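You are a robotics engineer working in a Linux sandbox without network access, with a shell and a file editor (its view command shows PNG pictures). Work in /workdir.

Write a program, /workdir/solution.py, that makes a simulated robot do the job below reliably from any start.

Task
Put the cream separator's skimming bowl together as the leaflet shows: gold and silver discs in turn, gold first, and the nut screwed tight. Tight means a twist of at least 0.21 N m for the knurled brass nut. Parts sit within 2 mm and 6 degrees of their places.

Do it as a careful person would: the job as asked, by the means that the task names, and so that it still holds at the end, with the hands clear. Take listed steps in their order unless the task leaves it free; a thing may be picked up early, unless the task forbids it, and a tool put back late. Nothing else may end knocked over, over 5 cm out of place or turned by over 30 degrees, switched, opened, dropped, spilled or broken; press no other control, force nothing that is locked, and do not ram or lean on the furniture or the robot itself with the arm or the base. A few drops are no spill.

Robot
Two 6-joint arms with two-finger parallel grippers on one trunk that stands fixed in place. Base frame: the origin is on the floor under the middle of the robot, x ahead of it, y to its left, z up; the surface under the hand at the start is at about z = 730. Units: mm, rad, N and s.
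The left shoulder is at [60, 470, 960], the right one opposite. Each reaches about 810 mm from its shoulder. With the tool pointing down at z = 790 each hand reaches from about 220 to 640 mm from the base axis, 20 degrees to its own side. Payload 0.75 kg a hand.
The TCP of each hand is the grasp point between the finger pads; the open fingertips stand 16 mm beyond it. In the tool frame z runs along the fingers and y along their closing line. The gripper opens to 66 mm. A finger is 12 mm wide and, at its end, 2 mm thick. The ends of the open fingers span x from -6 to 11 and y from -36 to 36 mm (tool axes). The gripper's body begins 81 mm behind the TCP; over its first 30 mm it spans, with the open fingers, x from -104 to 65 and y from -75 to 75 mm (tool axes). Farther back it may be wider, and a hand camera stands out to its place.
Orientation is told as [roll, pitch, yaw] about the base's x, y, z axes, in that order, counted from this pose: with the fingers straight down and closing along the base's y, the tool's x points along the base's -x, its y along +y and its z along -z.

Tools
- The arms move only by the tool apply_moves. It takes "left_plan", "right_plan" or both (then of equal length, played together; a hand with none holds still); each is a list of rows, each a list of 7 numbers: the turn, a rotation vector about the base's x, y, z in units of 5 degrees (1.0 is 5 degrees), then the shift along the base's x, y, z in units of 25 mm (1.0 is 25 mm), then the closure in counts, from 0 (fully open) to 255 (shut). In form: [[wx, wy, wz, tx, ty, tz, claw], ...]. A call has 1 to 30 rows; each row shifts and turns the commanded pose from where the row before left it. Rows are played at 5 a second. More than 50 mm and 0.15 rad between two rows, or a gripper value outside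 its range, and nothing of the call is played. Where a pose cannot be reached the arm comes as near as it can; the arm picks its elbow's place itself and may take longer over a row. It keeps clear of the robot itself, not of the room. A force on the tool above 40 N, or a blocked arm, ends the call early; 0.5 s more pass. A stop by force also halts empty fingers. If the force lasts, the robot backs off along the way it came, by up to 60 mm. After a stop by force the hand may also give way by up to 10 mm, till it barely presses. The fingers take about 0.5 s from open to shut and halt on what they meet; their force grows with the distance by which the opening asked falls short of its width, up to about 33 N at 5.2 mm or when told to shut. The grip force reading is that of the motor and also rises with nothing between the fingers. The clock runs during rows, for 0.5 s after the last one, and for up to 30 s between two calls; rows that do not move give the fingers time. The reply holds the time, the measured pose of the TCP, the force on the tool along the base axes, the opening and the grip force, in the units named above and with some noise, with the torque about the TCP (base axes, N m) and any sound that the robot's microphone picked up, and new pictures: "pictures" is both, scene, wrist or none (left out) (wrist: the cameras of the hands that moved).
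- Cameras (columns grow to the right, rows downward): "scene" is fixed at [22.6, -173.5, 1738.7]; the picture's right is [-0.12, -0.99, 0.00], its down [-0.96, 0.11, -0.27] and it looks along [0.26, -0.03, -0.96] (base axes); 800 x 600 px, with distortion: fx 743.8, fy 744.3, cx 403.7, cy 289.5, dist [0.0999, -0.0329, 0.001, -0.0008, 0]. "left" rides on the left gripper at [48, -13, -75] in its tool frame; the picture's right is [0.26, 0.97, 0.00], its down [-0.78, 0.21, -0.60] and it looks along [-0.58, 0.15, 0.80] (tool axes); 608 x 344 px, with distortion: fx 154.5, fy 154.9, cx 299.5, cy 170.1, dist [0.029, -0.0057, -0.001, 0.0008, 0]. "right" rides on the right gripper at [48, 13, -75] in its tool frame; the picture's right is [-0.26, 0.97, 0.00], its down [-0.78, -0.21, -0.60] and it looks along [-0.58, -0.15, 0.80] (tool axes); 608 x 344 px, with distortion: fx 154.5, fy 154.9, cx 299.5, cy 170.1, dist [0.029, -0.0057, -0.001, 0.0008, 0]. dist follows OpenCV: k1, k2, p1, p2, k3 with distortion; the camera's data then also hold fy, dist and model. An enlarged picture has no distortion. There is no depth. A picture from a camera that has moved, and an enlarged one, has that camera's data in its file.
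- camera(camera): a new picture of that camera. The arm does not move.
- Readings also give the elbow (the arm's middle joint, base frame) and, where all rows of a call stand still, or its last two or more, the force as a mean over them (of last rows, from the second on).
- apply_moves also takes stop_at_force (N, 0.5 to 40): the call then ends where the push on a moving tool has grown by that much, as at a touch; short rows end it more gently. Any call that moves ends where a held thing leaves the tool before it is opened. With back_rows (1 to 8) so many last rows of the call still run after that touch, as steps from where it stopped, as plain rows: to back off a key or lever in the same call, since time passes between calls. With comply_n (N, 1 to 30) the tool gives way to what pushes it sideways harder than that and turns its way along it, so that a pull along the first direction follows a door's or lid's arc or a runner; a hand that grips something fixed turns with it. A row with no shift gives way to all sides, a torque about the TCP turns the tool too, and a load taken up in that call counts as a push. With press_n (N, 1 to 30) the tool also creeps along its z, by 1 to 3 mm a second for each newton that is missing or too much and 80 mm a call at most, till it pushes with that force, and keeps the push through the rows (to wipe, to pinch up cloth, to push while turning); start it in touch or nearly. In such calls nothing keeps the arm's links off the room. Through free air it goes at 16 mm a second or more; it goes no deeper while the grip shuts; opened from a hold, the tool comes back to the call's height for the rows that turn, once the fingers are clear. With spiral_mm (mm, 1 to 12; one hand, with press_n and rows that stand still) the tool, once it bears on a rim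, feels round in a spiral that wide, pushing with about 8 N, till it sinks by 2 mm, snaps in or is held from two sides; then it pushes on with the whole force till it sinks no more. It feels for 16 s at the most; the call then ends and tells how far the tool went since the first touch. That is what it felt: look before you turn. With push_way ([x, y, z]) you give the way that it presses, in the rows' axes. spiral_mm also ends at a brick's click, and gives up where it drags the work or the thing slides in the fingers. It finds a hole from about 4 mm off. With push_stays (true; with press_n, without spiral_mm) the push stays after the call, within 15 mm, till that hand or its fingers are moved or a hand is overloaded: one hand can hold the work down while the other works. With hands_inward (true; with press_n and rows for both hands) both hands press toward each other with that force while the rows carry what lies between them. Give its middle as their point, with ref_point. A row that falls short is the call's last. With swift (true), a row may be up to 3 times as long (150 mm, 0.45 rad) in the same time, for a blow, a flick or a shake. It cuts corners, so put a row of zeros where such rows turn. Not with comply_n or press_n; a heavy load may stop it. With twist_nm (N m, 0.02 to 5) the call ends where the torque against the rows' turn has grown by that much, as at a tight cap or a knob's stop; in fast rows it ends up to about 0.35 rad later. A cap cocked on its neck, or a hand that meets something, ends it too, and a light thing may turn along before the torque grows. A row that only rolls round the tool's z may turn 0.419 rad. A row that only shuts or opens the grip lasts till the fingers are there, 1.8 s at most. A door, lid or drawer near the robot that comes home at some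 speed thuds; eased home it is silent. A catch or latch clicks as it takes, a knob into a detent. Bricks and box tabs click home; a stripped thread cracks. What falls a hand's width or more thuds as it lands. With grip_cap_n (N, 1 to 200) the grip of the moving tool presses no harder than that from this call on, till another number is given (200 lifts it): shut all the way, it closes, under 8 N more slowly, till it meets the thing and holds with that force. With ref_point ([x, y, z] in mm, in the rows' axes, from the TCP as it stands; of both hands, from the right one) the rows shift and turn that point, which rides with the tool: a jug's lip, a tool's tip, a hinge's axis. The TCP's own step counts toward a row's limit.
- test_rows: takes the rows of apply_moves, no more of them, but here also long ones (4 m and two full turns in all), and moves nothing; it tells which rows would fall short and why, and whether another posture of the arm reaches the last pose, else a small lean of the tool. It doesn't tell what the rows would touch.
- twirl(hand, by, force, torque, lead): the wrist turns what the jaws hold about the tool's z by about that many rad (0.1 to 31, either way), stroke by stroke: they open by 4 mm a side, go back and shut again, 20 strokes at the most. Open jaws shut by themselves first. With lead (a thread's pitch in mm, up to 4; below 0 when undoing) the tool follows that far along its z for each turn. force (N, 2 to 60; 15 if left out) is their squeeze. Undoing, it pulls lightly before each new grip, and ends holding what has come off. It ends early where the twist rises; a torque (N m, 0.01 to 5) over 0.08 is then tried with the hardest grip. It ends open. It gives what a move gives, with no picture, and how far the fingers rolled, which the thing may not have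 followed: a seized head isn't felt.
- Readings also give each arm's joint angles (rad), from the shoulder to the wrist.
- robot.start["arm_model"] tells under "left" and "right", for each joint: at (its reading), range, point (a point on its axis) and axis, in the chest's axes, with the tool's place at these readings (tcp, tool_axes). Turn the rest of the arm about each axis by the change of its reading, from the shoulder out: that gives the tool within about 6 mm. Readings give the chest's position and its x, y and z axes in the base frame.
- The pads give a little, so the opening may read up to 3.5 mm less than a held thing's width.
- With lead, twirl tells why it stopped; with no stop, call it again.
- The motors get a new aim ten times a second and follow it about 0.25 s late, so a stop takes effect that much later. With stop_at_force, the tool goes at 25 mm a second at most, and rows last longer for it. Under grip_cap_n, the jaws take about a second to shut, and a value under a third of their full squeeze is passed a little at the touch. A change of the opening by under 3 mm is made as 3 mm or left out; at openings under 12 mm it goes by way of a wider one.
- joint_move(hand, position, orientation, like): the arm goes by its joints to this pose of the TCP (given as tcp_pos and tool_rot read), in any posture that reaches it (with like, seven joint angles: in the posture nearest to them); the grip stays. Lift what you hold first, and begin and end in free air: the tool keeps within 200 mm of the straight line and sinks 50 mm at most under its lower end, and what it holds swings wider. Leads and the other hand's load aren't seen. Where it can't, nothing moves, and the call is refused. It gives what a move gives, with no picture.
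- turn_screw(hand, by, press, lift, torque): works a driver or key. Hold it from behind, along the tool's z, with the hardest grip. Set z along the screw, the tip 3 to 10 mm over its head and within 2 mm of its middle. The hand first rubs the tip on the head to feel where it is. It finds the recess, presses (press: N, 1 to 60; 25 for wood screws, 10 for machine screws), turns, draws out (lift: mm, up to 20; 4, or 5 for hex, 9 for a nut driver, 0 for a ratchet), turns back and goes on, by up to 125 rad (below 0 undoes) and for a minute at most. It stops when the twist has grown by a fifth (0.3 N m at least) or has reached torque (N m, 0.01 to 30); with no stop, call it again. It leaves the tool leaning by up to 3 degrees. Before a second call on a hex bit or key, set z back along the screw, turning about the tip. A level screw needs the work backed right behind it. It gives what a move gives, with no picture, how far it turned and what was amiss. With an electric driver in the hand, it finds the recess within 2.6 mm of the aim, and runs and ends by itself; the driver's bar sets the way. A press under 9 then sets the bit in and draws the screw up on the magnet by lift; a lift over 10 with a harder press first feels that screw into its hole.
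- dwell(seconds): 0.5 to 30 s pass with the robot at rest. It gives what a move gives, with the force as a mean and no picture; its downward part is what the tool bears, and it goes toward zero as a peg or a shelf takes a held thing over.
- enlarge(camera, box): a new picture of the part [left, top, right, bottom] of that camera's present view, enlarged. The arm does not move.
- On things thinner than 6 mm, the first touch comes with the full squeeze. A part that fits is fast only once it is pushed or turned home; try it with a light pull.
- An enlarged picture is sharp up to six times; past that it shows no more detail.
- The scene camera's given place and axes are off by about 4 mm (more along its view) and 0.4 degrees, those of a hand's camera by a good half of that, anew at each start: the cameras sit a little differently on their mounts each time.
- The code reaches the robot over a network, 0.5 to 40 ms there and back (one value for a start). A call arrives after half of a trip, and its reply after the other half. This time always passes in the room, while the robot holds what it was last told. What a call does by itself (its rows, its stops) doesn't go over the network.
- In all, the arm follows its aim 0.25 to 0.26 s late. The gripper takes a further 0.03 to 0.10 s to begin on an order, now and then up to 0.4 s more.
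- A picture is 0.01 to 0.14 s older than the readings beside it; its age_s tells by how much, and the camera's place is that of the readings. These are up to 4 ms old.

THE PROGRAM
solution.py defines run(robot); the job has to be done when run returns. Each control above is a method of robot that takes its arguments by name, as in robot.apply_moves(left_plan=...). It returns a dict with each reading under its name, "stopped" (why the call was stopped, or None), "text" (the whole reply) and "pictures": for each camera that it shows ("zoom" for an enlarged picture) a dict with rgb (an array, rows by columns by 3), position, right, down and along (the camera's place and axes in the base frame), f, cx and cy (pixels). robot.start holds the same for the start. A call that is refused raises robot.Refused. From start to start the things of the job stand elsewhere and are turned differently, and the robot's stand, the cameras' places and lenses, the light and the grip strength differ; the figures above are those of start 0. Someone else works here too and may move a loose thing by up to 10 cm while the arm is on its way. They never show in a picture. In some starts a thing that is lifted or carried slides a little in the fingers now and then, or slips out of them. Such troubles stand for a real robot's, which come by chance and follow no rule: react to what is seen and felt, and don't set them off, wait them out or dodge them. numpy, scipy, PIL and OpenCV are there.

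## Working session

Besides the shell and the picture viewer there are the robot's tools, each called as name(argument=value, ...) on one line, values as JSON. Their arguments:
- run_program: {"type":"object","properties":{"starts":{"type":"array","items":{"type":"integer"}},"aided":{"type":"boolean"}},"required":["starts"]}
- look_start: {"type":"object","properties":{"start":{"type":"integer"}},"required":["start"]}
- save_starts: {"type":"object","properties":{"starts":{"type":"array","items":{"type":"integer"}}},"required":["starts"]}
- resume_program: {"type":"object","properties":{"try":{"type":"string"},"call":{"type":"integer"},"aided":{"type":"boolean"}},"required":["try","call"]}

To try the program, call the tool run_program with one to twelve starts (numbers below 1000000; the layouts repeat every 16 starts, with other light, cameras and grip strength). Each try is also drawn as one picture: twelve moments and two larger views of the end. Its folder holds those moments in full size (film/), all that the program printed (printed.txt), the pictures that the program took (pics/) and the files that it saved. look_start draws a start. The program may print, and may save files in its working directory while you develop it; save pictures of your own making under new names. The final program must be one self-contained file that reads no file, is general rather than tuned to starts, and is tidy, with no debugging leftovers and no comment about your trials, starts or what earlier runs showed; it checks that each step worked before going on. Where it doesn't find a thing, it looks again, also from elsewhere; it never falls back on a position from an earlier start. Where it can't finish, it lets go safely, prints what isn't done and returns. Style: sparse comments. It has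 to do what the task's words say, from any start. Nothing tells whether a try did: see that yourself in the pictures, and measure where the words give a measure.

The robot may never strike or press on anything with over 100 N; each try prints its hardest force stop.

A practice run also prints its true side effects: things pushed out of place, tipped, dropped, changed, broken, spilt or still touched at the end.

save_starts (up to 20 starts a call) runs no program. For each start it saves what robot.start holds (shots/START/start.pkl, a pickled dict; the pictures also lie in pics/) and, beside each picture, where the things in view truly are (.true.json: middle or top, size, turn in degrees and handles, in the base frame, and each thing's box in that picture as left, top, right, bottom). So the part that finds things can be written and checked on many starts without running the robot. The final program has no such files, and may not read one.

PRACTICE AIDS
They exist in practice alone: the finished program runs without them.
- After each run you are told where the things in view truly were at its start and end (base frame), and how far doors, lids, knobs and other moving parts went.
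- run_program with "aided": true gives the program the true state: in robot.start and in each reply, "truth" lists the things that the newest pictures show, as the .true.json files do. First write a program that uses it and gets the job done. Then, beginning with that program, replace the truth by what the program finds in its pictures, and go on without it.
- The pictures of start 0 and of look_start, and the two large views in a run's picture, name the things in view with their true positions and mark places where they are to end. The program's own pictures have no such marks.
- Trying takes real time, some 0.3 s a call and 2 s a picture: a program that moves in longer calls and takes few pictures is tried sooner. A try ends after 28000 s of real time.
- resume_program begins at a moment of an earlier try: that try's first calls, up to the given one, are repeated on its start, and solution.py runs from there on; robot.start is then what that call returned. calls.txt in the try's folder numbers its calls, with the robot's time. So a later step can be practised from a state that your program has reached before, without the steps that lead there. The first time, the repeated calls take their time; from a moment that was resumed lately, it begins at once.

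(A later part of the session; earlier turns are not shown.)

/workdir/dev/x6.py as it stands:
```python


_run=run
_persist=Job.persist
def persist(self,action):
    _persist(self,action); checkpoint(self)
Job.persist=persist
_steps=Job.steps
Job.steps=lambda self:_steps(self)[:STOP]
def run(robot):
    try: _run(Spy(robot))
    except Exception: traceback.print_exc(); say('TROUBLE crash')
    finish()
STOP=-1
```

```bash
cd /workdir && wc -l src/*.py dev/x6.py dev/x7.py dev/dbg.py && cat src/g_job.py
```

```text
  109 src/a_geom.py
  119 src/b_shapes.py
  188 src/c_view.py
   63 src/d_kin.py
  227 src/e_arm.py
  236 src/f_bench.py
  248 src/g_job.py
  267 src/h_job.py
   15 src/i_run.py
   14 dev/x6.py
   31 dev/x7.py
   71 dev/dbg.py
 1588 total


# ---------------------------------------------------------------- handling

class Seat:
    """Something upright that parts are put on."""

    def __init__(self, group, W, top):
        self.group, self.W, self.top = group, W, top

    def shapes(self):
        return [(shape, self.W @ T) for shape, T in self.group if shape is not HOLDER]

    def look(self, arm):
        fit = arm.find(self.group, self.W, [1.5, 1.5, 1.0, 0.005, 0.005, 0.005], 3)
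        if fit.match > 0.45 and fit.count > 40:
            self.W = shifted(self.W, (fit.W[:3, 3] - self.W[:3, 3]) * [1, 1, 0])


class Hands(Bench):
    """Taking parts up and putting them down."""
    TILES = [(100, -60), (-110, -60), (-110, -310), (100, -310), (0, -190), (0, -420), (200, -330), (-190, -190), (-60, 70)]
    BOARD = [(-40, 200), (-40, 110), (-40, 290), (-120, 200), (40, 200), (-40, 380)]
    CARRY, HEADROOM = 80.0, 35.0

    def __init__(self, robot):
        super().__init__(robot)
        self.stack = Seat(alone(HOLDER), np.eye(4), HOLDER_TOP)

    def rise(self, arm):
        arm.glide(shifted(arm.tool, max(0, self.HIGH - 15 - arm.tool[2, 3]) * Z), leeway=60)

    def seek(self, arm, part):
        """Looks for a part round where it last was, then all over the bench."""
        self.scout(arm, ([] if part.last is None else [part.last]) + self.TILES, [part])
        if part.W is None:
            raise Trouble('the %s was not found' % part.name)

    def sight(self, arm, part, spread):
        """Looks at a resting part from where the hand is. It keeps its heading, and is level unless it clearly leans."""
        tip = 0.03 if lean(part.W) > 4 * DEG else 0.015
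        spread = [spread, spread, spread if part is self.ring else min(spread, 2.5), tip, tip, 0.01]
        fit = arm.find(part.group, part.W, spread, 4, behind=self.stack.shapes()[:1] if part.aloft else ())
        if fit.match < 0.5 or colour_name(part, fit) != part.name:
            return None
        turn = rot(swing(part.W[:3, 2], fit.W[:3, 2] if lean(fit.W) > 4 * DEG else Z)) @ part.W[:3, :3]
        part.W = pose(apply(fit.W, part.grip * Z) - turn @ (part.grip * Z), turn)
        return fit

    # ---- taking up

    def plan_grasp(self, arm, part, yaws, least):
        """Chooses how to take the part; turns its frame to suit and gives the tool's pose in it and the way back."""
        options, back = [], pose((0, 0, part.grip[2] - part.height - 25))
        for yaw, (cost, G) in itertools.product(yaws, part.holds(least)):
            W = part.W @ standing(0, 0, 0, yaw)
            T = W @ G
            cost += 0.6 * wrap(heading(-T[:3, 0]) - arm.bearing(T[:3, 3])) ** 2
            options.append((cost, [T, T @ back, shifted(T, 70 * Z)], W, G))
        skip = [part] + ([self.foot] if norm(part.W[:2, 3]) < 20 else [])
        _, _, part.W, G = self.choose(arm, options, 16 if part is self.ring else arm.OPEN, skip)
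        return G, back

    def overhangs(self, view):
        """The ring's turns at which it is free of its rest where the fingers take it."""
        W, yaws = self.ring.W, np.arange(0, np.pi, 3 * DEG)
        if not 6 < W[2, 3] < 18:
            return TURNS
        near = np.arange(-3, 3.1, 1.5)
        poses = places(grid(near, near, 0))[:, None] @ np.array([standing(0, 0, 0, yaw) for yaw in yaws])
        scores = view.scan(RING_REST, inv(view.camera) @ W @ poses.reshape(-1, 4, 4))
        return yaws[np.argmax(scores) % len(yaws)] + np.array([0, -12, 12, 180, 168, 192]) * DEG

    def reach_for(self, arm, part, least):
        """Brings the open fingers round the part, looking on the way. False if it is not where it was."""
        G, back = self.plan_grasp(arm, part, TURNS, least)
        T, height = part.W @ G, max(self.HIGH - 25, (part.W @ G @ back)[2, 3])
        high = T @ pose((0, 0, (height - T[2, 3]) / T[2, 2]))
        arm.claw = 0.0
        arm.travel(high if arm.posture(high) is not None else shifted(T @ back, (height - (T @ back)[2, 3]) * Z), self.HIGH - 15)
        fit = self.sight(arm, part, 6)
        if not fit:
            return False
        G, back = self.plan_grasp(arm, part, self.overhangs(fit.view) if part is self.ring else TURNS, least)
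        if part is self.ring:
            arm.claw = 255 * (1 - 16 / arm.OPEN)
        arm.travel(part.W @ G @ back, 0)
        if not self.sight(arm, part, 2.5):
            return False
        near, nearer = G @ pose(-11 * Z), G @ pose(-4 * Z)
        arm.glide(part.W @ G @ back @ pose(8 * Z), part.W @ near, pace=12, rest=2)
        if not self.sight(arm, part, 1.2):
            return False
        arm.steer(part.W @ near, part.W @ nearer, part.pinch, 1)
        arm.steer(part.W @ nearer, part.W @ G, part.pinch)
        arm.settle(part.W @ G, part.pinch, 1.8)
        say('AT', part.name, apply(inv(arm.tool), apply(part.W @ G, part.pinch)) - part.pinch)
        return True

    def feel_load(self, arm):
        """Measures how the load sits in the fingers. True if it has slid or swung."""
        part = arm.load
        pinch, spread = pose(part.pinch), [1.5, 1.0, 1.5, 0.07 if part is self.ring else 0.025, 0.05, 0.015]
        sits, back = inv(pinch) @ arm.held, inv(arm.eye) @ pinch
        view = arm.view_of(part.group, arm.tool @ arm.held, 10)
        fit = view.locate([(part.shape, sits)], back, spread, 4)
        if fit.match < 0.7:
            slides = places(grid(np.arange(-6, 7, 1.5), np.arange(-4, part.height - part.grip[2] + 3, 1.5), 0)[:, [0, 2, 1]])
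            swings = np.array([pose(turn=rot(turn * Y)) for turn in np.arange(-45, 46, 2.5) * DEG])
            poses = back @ (swings[:, None] @ slides).reshape(-1, 4, 4)
            for k in np.argsort(-view.scan(part.shape, poses @ sits))[:12:4]:
                other = view.locate([(part.shape, sits)], poses[k], spread, 2)
                fit = other if other.match > fit.match + 0.08 else fit
        if fit.match < 0.4:
            raise Trouble('the %s cannot be made out in the fingers' % part.name)
        change, arm.held = inv(back) @ fit.M, arm.eye @ fit.M @ sits
        return norm(change[:3, 3]) > 4 or lean(change) > 4 * DEG

    def pick(self, arm, part, least=0.0):
        for _ in range(4):
            if part.W is None:
                self.seek(arm, part)
            if not self.reach_for(arm, part, least):
                self.rise(arm)
                part.lose(part.W[:3, 3])
                continue
            arm.open(0, grip_cap_n=part.squeeze)
            say('GRIP', part.name, arm.width, arm.reply[arm.side + '_gripper_force'])
            if part.fits(arm.width):
                arm.load, arm.held, start = part, inv(arm.tool) @ part.W, arm.tool
                if norm(part.W[:2, 3]) > 20:
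                    part.origin, arm.taken = part.W, start
                part.W, part.last, part.aloft = None, None, False
                arm.glide(shifted(start, 4 * Z), pace=2, trust=0)
                arm.steer(shifted(start, 4 * Z), shifted(start, 30 * Z), part.pinch, 1, 7)
                self.feel_load(arm)
                say('HELD', fmt(arm.held), arm.tool[:3, 3] - start[:3, 3])
                return
            say('NOTE', 'empty grip', part.name, arm.width)
            self.withdraw(arm, part.width + 12)
        raise Trouble('the %s could not be picked up' % part.name)

    # ---- putting down

    def plan_drop(self, arm, place, heights, yaws):
        """The heading in which the load goes best over this place."""
        options = []
        for yaw in yaws:
            poses = [standing(*place, z, yaw) @ inv(arm.held) for z in heights]
            options.append((0.6 * wrap(heading(-poses[0][:3, 0]) - arm.bearing(poses[0][:3, 3])) ** 2, poses, yaw))
        return self.choose(arm, options, arm.load.width + 8, [self.foot])[2]

    def carry(self, arm, place, heights, yaws):
        """Brings the load upright over the place, to the first of these heights, and gives its heading."""
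        for _ in range(3):
            yaw = self.plan_drop(arm, place, heights, yaws)
            goal = standing(*place, heights[0], yaw) @ inv(arm.held)
            arm.travel(goal, goal[2, 3])
            if not self.feel_load(arm):
                return yaw
            say('NOTE', 'moved in the fingers', fmt(arm.held))
        raise Trouble('the %s keeps sliding in the fingers' % arm.load.name)

    def sink(self, arm, at, heights, slack, gain=0.7, pace=5):
        """Steers the load down through these heights. False as soon as it is held up by more than the slack."""
        mouth = apply(arm.held, arm.load.mouth * Z)
        for high, low in zip(heights, heights[1:]):
            arm.steer(at(high), at(low), mouth, gain, pace, trust=0)
            if (arm.tool @ arm.held)[2, 3] > low + slack:
                return False
        return True

    def lower(self, arm, seat, neck, end, yaws=TURNS):
        """Threads the load onto a seat whose tight part begins at the height neck, and lowers it to the height end."""
        part, place = arm.load, seat.W[:2, 3]
        entry = neck - part.mouth
        clear, inside = max(seat.top + 12, entry + 28), max(end, entry - 6)
        way = max(seat.top + self.HEADROOM, self.CARRY), end
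        drop = clear - 15 - max(entry, end)
        stops = max(entry, end) + 3 + drop * np.linspace(1, 0, max(3, int(drop / 13)) + 1) ** 1.3

        def at(z):
            return standing(*place, z, yaw) @ inv(arm.held)

        yaw = self.carry(arm, place, way, yaws)
        for attempt in range(8):
            arm.glide(at(clear), pace=7)
            if self.feel_load(arm):
                say('NOTE', 'moved in the fingers', fmt(arm.held))
                yaw = self.carry(arm, place, way, yaws)
                continue
            seat.look(arm)
            place = seat.W[:2, 3] + min(attempt // 2, 2) * 0.6 * np.array([np.cos(2.4 * attempt), np.sin(2.4 * attempt)])
            arm.glide(at(clear), at(stops[0]), pace=4)
            free = self.sink(arm, at, stops[:2], 7, 1) and self.sink(arm, at, stops[1:], 7)
            say('HOVER', part.name, fmt(arm.tool @ arm.held), place, free)
            if free and self.sink(arm, at, [stops[-1], inside], 3.5 if end > entry else min(3.5, entry - inside - 1.2), 0.6, 2):
                break
            say('NOTE', 'held up', part.name, (arm.tool @ arm.held)[2, 3] - inside, fmt(arm.tool @ arm.held), arm.reply[arm.side + '_contact_force'])
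        else:
            arm.glide(at(clear), pace=7)
            raise Trouble('the %s does not go on' % part.name)
        say('INSIDE', (arm.tool @ arm.held)[2, 3] - inside, part.name, fmt(arm.tool @ arm.held), arm.reply[arm.side + '_contact_force'])
        self.sink(arm, at, np.linspace(inside, end, int(np.ceil((inside - end) / 24)) + 1), 8, 0.5)
        say('END', (arm.tool @ arm.held)[2, 3] - end, part.name, fmt(arm.tool @ arm.held), arm.reply[arm.side + '_contact_force'])

    def withdraw(self, arm, width):
        """Opens the fingers to this width, draws them out, and opens them fully once they are clear."""
        arm.open(min(arm.OPEN, width))
        if arm.tool[2, 3] < self.HIGH - 20:
            arm.glide(arm.tool @ pose(-20 * Z), pace=7, rest=0, leeway=20, trust=0)
            self.rise(arm)
        if arm.claw:
            arm.open()

    def let_go(self, arm):
        part, arm.load = arm.load, None
        part.W = arm.tool @ arm.held
        part.aloft = norm(part.W[:2, 3]) < 20
        self.withdraw(arm, part.width + (9 if part is self.ring else 12))

    def put_back(self, arm):
        """Sets the load down where it came from, upright if the hand can hold it so there."""
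        W = arm.load.origin
        goal = pose(W[:3, 3], rot(swing(W[:3, 2], Z)) @ W[:3, :3]) @ inv(arm.held)
        if arm.posture(goal) is None or arm.posture(shifted(goal, 35 * Z)) is None:
            goal = shifted(arm.taken, W[:3, 3] - (arm.taken @ arm.held)[:3, 3])

        def at(z):
            return shifted(goal, (z - W[2, 3]) * Z)

        heights = W[2, 3] + np.array([35, 24, 15, 8, 3, -2])
        arm.travel(at(heights[0]), 0 if norm((arm.tool - goal)[:2, 3]) < 30 else at(self.stack.top + self.HEADROOM + 20)[2, 3])
        arm.settle(at(heights[0]), arm.load.pinch, 2)
        self.sink(arm, at, heights, 5)
        self.let_go(arm)

    def free_hand(self, arm):
        """After a mishap: empties the hand and lifts it clear."""
        for _ in range(2):
            if arm.load and arm.load.fits(arm.width):
                with contextlib.suppress(Trouble):
                    return self.put_back(arm)
        if arm.load:
            part, arm.load, place = arm.load, None, (arm.tool @ arm.held)[:3, 3]
            part.lose(place)
            part.aloft = norm(place[:2]) < 40
        self.withdraw(arm, max(arm.width + 9, 13))
```

```bash
cd /workdir && cat src/h_job.py src/i_run.py
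```

```text
# ---------------------------------------------------------------- the job

class Job(Hands):
    TIGHT = 0.35

    def find_loose(self):
        self.park(self.left)
        self.calibrate_right()
        self.scout(self.right, self.TILES, self.loose)
        self.park(self.right)

    def find_discs(self):
        discs = [disc for disc in self.discs if not disc.aloft]
        spots = [disc.last for disc in discs if disc.last is not None]
        for disc in discs:
            disc.last = None
        self.park(self.right)
        self.scout(self.left, self.BOARD, discs)
        self.park(self.left)
        missing = [disc for disc in discs if disc.W is None]
        if missing:
            self.scout(self.right, spots + self.TILES, missing)

    def seek(self, arm, part):
        if part.shape is not DISC:
            return super().seek(arm, part)
        part.aloft = False
        self.scout(arm, [part.last], [part])
        if part.W is None or norm(part.W[:2, 3] - part.last[:2]) > 15:
            part.lose(part.last)
            raise Trouble('the %s is not where it was' % part.name)
        part.last = None

    def read_spigot(self):
        """Shows the foot to the left camera from below, and turns its frame to the square spigot."""
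        right, left, show = self.right, self.left, np.array([-50, 40, 225.0])
        yaw = self.carry(right, show[:2], [show[2]], TURNS)
        bearing = left.bearing(show)
        T = hand((0, 0, 0), bearing, 38 * DEG)
        left.travel(shifted(T, show - rot(bearing * Z) @ (210, 0, 68) - T[:3, :3] @ left.eye[:3, 3]), self.HIGH)
        turns, scores = np.arange(0, 90) * DEG, 0
        for more in 0, 30, -30, 15, -15, 45, -45:
            T = standing(*show, yaw + more * DEG) @ inv(right.held)
            if right.posture(T) is None:
                continue
            right.glide(T, rest=2, leeway=20)
            W = right.tool @ right.held
            view = left.view(apply(W, np.vstack([circle(36, 0), circle(36, 30)])), 8)
            fit = left.find(self.foot.group, W, [4, 4, 4, 0.03, 0.03, 0.001], 6, view, [(SPIGOT, W)])
            if fit.match > 0.45:
                scores = scores + view.scan(SPIGOT, fit.M @ np.array([standing(0, 0, 0, turn) for turn in turns]), 2)
                best = turns[np.argmax(scores)]
                rival = scores[np.abs(wrap(turns - best, np.pi / 2)) > 9 * DEG].max()
                say('SPIGOT', best / DEG, scores.max(), rival)
                if more and scores.max() - rival > 0.4:
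                    self.park(left)
                    right.held, self.foot.origin = (T @ standing(0, 0, 0, best) for T in (right.held, self.foot.origin))
                    return
        raise Trouble('the spigot cannot be made out')

    # ---- the stack

    def seated(self, part, level):
        """Looks whether the part sits on the stack at this level, and if so counts it in. Else it notes where it hangs."""
        arm, stack = self.right, self.stack
        W, below = standing(*stack.W[:2, 3], level), stack.shapes()
        for turn in None, 45 * DEG, -45 * DEG:
            if turn or norm(arm.tool[:2, 3]) > 80:
                self.lookout(arm, level * Z, 190, arm.bearing(W[:3, 3]) + (turn or 0))
            view = arm.view(np.vstack([HOLDER.points, apply(W, part.shape.points), [(0, 0, SPINDLE_TOP + 15)]]), 3)
            base = arm.find(alone(HOLDER), np.eye(4), arm.spread(), 2, view, below + [(part.shape, W)])
            if base.match > 0.55:
                arm.learn(base)
            view.camera = arm.camera
            fit = arm.find(part.group, W, [1.2, 1.2, 2.5, 0.03, 0.03, 0.01], 4, view, below[:1])
            say('SEATED', part.name, level, fit.match, fmt(fit.W))
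            near = norm(fit.W[:2, 3] - W[:2, 3]) < 3 and abs(fit.W[2, 3] - level - 1) < (2.2 if part.shape is DISC else 3.5)
            if near and fit.match > 0.55 and lean(fit.W) < 4 * DEG and colour_name(part, fit) == part.name:
                break
        else:
            part.W, part.last = self.hanging(part, level, view), W[:3, 3]
            say('NOTE', 'not seated', part.name, fit.match, fmt(fit.W), part.W is not None and fmt(part.W))
            return False
        part.W, part.last, part.aloft = None, None, False
        if part is self.foot:
            stack = self.stack = Seat([], standing(*fit.W[:2, 3], 0), SPINDLE_TOP)
            part.W = shifted(stack.W, level * Z)
        stack.group = stack.group + [(part.shape, pose(level * Z))]
        return True

    def hanging(self, part, level, view):
        """The pose of a part that is caught askew or too high on the stack, or None."""
        arm, near = self.right, np.arange(-3, 4) * (3.0 if part is self.ring else 1.5)
        heights = np.arange(level, level + 16 if part in (self.foot, self.ring) else SPINDLE_TOP + 3, 2.0)
        spots = places(np.vstack([grid(near, near, z) for z in heights]) + self.stack.W[:3, 3])
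        poses = (spots[:, None] @ np.array(tipped(part.mouth, part.mouth, 0, 0.104))).reshape(-1, 4, 4)
        W = poses[np.argmax(view.scan(part.shape, inv(view.camera) @ poses, 3))]
        fit = arm.find(part.group, W, [1.5, 1.5, 2, 0.05, 0.05, 0.01], 6, view, self.stack.shapes()[:1])
        return fit.W if fit.match > 0.55 and colour_name(part, fit) == part.name else None

    def add(self, part, neck, level, gap=0.0):
        """Puts a part on the stack; the fingers let go of it this gap above its level."""
        arm = self.right
        if part.aloft and self.seated(part, level):
            return
        self.pick(arm, part)
        if part is self.foot:
            self.read_spigot()
        self.lower(arm, self.stack, neck, level + gap, TURNS[::6] if part is self.foot else TURNS)
        self.let_go(arm)
        if not self.seated(part, level):
            raise Trouble('the %s does not sit right' % part.name)

    # ---- the discs

    def effort(self, arm, W):
        """How far the hand has to tilt to hold a disc over the peg at W; infinite if that is too far."""
        for tilt in DISC_TILTS[:4 if arm is self.right else 6] if W is not None else []:
            T = hand((*W[:2, 3], PEG_SEAT + 12), arm.bearing(W[:3, 3]), tilt)
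            if arm.posture(T) is not None and arm.posture(shifted(T, 70 * Z)) is not None:
                return tilt
        return np.inf

    def both_efforts(self, thing):
        return self.effort(self.left, thing.W) + self.effort(self.right, thing.W)

    def pass_on(self, disc):
        """The left hand moves a disc to a free peg that both hands reach. False if there is none."""
        arm = self.left
        for _ in range(2):
            peg = min(self.pegs, key=self.both_efforts, default=None)
            if peg is None or self.both_efforts(peg) == np.inf:
                return False
            tilt = max(self.effort(arm, peg.W), self.effort(arm, disc.W))
            arm.travel(hand((*peg.W[:2, 3], PEG_SEAT + 82), arm.bearing(peg.W[:3, 3]), tilt), self.HIGH - 15)
            if self.sight(arm, peg, 5):
                break
            say('NOTE', 'peg not seen')
            self.scout(arm, self.BOARD, self.pegs)
        else:
            return False
        self.pick(arm, disc, tilt)
        floor = peg.W[2, 3]
        self.lower(arm, Seat(peg.group, peg.W, floor + PEG_TOP), floor + PEG_TOP, floor + PEG_SEAT - 0.5)
        self.let_go(arm)
        self.pegs.remove(peg)
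        self.note_peg(disc.origin)
        disc.W = shifted(peg.W, PEG_SEAT * Z)
        return True

    def note_peg(self, W):
        """Keeps the peg in mind that a disc at W has left."""
        if W is not None and abs(W[2, 3] - PEG_SEAT) < 8 and all(norm((peg.W - W)[:2, 3]) > 20 for peg in self.pegs if peg.W is not None):
            self.pegs.append(Part('peg', PEG))
            self.pegs[-1].W = standing(*W[:2, 3], 0)

    def next_disc(self, name):
        """A disc of this kind within the right hand's reach, best one that frees a peg for both hands."""
        if any(disc.last is not None for disc in self.discs):
            self.find_discs()
        for attempt in range(3):
            far = [disc for disc in self.discs if self.effort(self.right, disc.W) == np.inf]
            near = [disc for disc in self.discs if disc.name == name and disc not in far]
            if near:
                return min(near, key=self.both_efforts)
            far = [disc for disc in far if self.effort(self.left, disc.W) < np.inf]
            if attempt or all(disc.name != name for disc in far):
                self.find_discs()
                far = [disc for disc in self.discs if self.effort(self.right, disc.W) == np.inf > self.effort(self.left, disc.W)]
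            self.park(self.right)
            for disc in sorted(far, key=lambda disc: disc.name != name):
                if not self.pass_on(disc):
                    break
            self.park(self.left)
        raise Trouble('no %s is within reach' % name)

    def add_disc(self, name, level):
        disc = next((disc for disc in self.discs if disc.aloft), None) or self.next_disc(name)
        self.add(disc, TUBE_TOP, level, 4)
        self.note_peg(disc.origin)
        self.discs.remove(disc)

    # ---- the nut

    def nut_level(self):
        """How high the nut stands on the spindle, or None if it is not seen there."""
        arm, place = self.right, self.stack.W[:2, 3]
        poses = np.array([standing(*place, z) for z in np.arange(NUT_SEAT - 3, SPINDLE_TOP + 4, 0.5)])
        view = arm.view(np.vstack([apply(W, NUT.points) for W in poses[[0, -1]]]), 4)
        W = poses[np.argmax(view.scan(NUT, inv(view.camera) @ poses))]
        fit = arm.find(self.nut.group, W, [0.8, 0.8, 1.5, 0.02, 0.02, 0.01], 4, view)
        say('TW level', fit.match, fmt(fit.W))
        if fit.match > 0.42 and norm(fit.W[:2, 3] - place) < 3:
            self.nut.W = standing(*fit.W[:3, 3])
            return fit.W[2, 3]
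        self.nut.lose(self.stack.W[:3, 3])
        return None

    def turn_nut(self, by):
        """Centres the open fingers on the nut and twirls it. True if the twist rose to the tight mark."""
        arm, nut = self.right, self.nut
        goal = hand(apply(nut.W, nut.grip), heading(-arm.tool[:3, 0])) @ pose(-nut.pinch)
        arm.glide(goal, pace=5)
        arm.settle(goal, nut.pinch, 0.9)
        say('TW from', fmt(arm.tool))
        reply = arm.twirl(by=by, force=nut.squeeze, torque=self.TIGHT, lead=1.5 * np.sign(by))
        say('TW to', fmt(arm.tool), arm.width)
        return 'torque' in (reply['stopped'] or '')

    def screw_nut(self):
        arm, nut = self.right, self.nut
        if nut.aloft:
            arm.travel(hand((*self.stack.W[:2, 3], self.HIGH - 15), arm.bearing(self.stack.W[:3, 3])), self.HIGH - 15)
        if not nut.aloft or self.nut_level() is None:
            self.pick(arm, nut)
            self.lower(arm, self.stack, SPINDLE_TOP, NUT_START - 2)
            nut.aloft, arm.load = True, None
            arm.twirl(by=4, force=nut.squeeze, torque=self.TIGHT, lead=1.5)
        firm = 0
        for _ in range(10):
            level = self.nut_level()
            if level is None:
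                raise Trouble('the nut is not on the spindle')
            if firm and level > NUT_SEAT + 2.5:
                self.turn_nut(-5)
                self.withdraw(arm, nut.width + 12)
                firm = 0
            elif firm == 2:
                return self.withdraw(arm, nut.width + 12)
            else:
                firm = firm + 1 if self.turn_nut(2 if firm else 14) else 0
        raise Trouble('the nut does not get tight')

    # ---- the whole

    def persist(self, action):
        """Tries an action several times, with the hands freed in between."""
        for tries_left in range(5, -1, -1):
            try:
                return action()
            except Trouble as trouble:
                say('NOTE', type(trouble).__name__, trouble, *[fmt(a.tool @ a.held) for a in (self.left, self.right) if a.load])
                if not tries_left:
                    raise
                self.clear_away(self.left)
                with contextlib.suppress(Trouble):
                    self.free_hand(self.right)

    def clear_away(self, arm):
        for action in self.free_hand, self.park:
            with contextlib.suppress(Trouble):
                action(arm)

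    def steps(self):
        """The leaflet's steps in their order: (name, action)."""
        steps = [('finding the parts', self.find_loose), ('finding the holder from the left', self.calibrate_left),
                 ('finding the discs', self.find_discs), ('foot', lambda: self.add(self.foot, HOLDER_TOP, FOOT_SEAT)),
                 ('ring', lambda: self.add(self.ring, BOSS_TOP, RING_SEAT, 10)),
                 ('feed tube', lambda: self.add(self.tube, SPINDLE_TOP, BOSS_TOP))]
        for k, name in enumerate(DISCS):
            level = BOSS_TOP + (k + 1) * DISC_PITCH
            steps.append(('%s %d' % (name, k // 2 + 1), lambda name=name, level=level: self.add_disc(name, level)))
        return steps + [('top cone', lambda: self.add(self.cone, TUBE_TOP, BOSS_TOP + 10 * DISC_PITCH)),
                        ('hood', lambda: self.add(self.hood, SPINDLE_TOP, HOOD_SEAT)),
                        ('nut', self.screw_nut)]


def run(robot):
    job = Job(robot)
    steps = job.steps()
    try:
        while steps:
            say('STEP', steps[0][0])
            job.persist(steps[0][1])
            steps.pop(0)
        print('The bowl is assembled and the nut is tight.')
    except Trouble as trouble:
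        print('Stopped because %s. Not done: %s.' % (trouble, ', '.join(name for name, _ in steps)))
    job.clear_away(job.right)
    job.clear_away(job.left)
```

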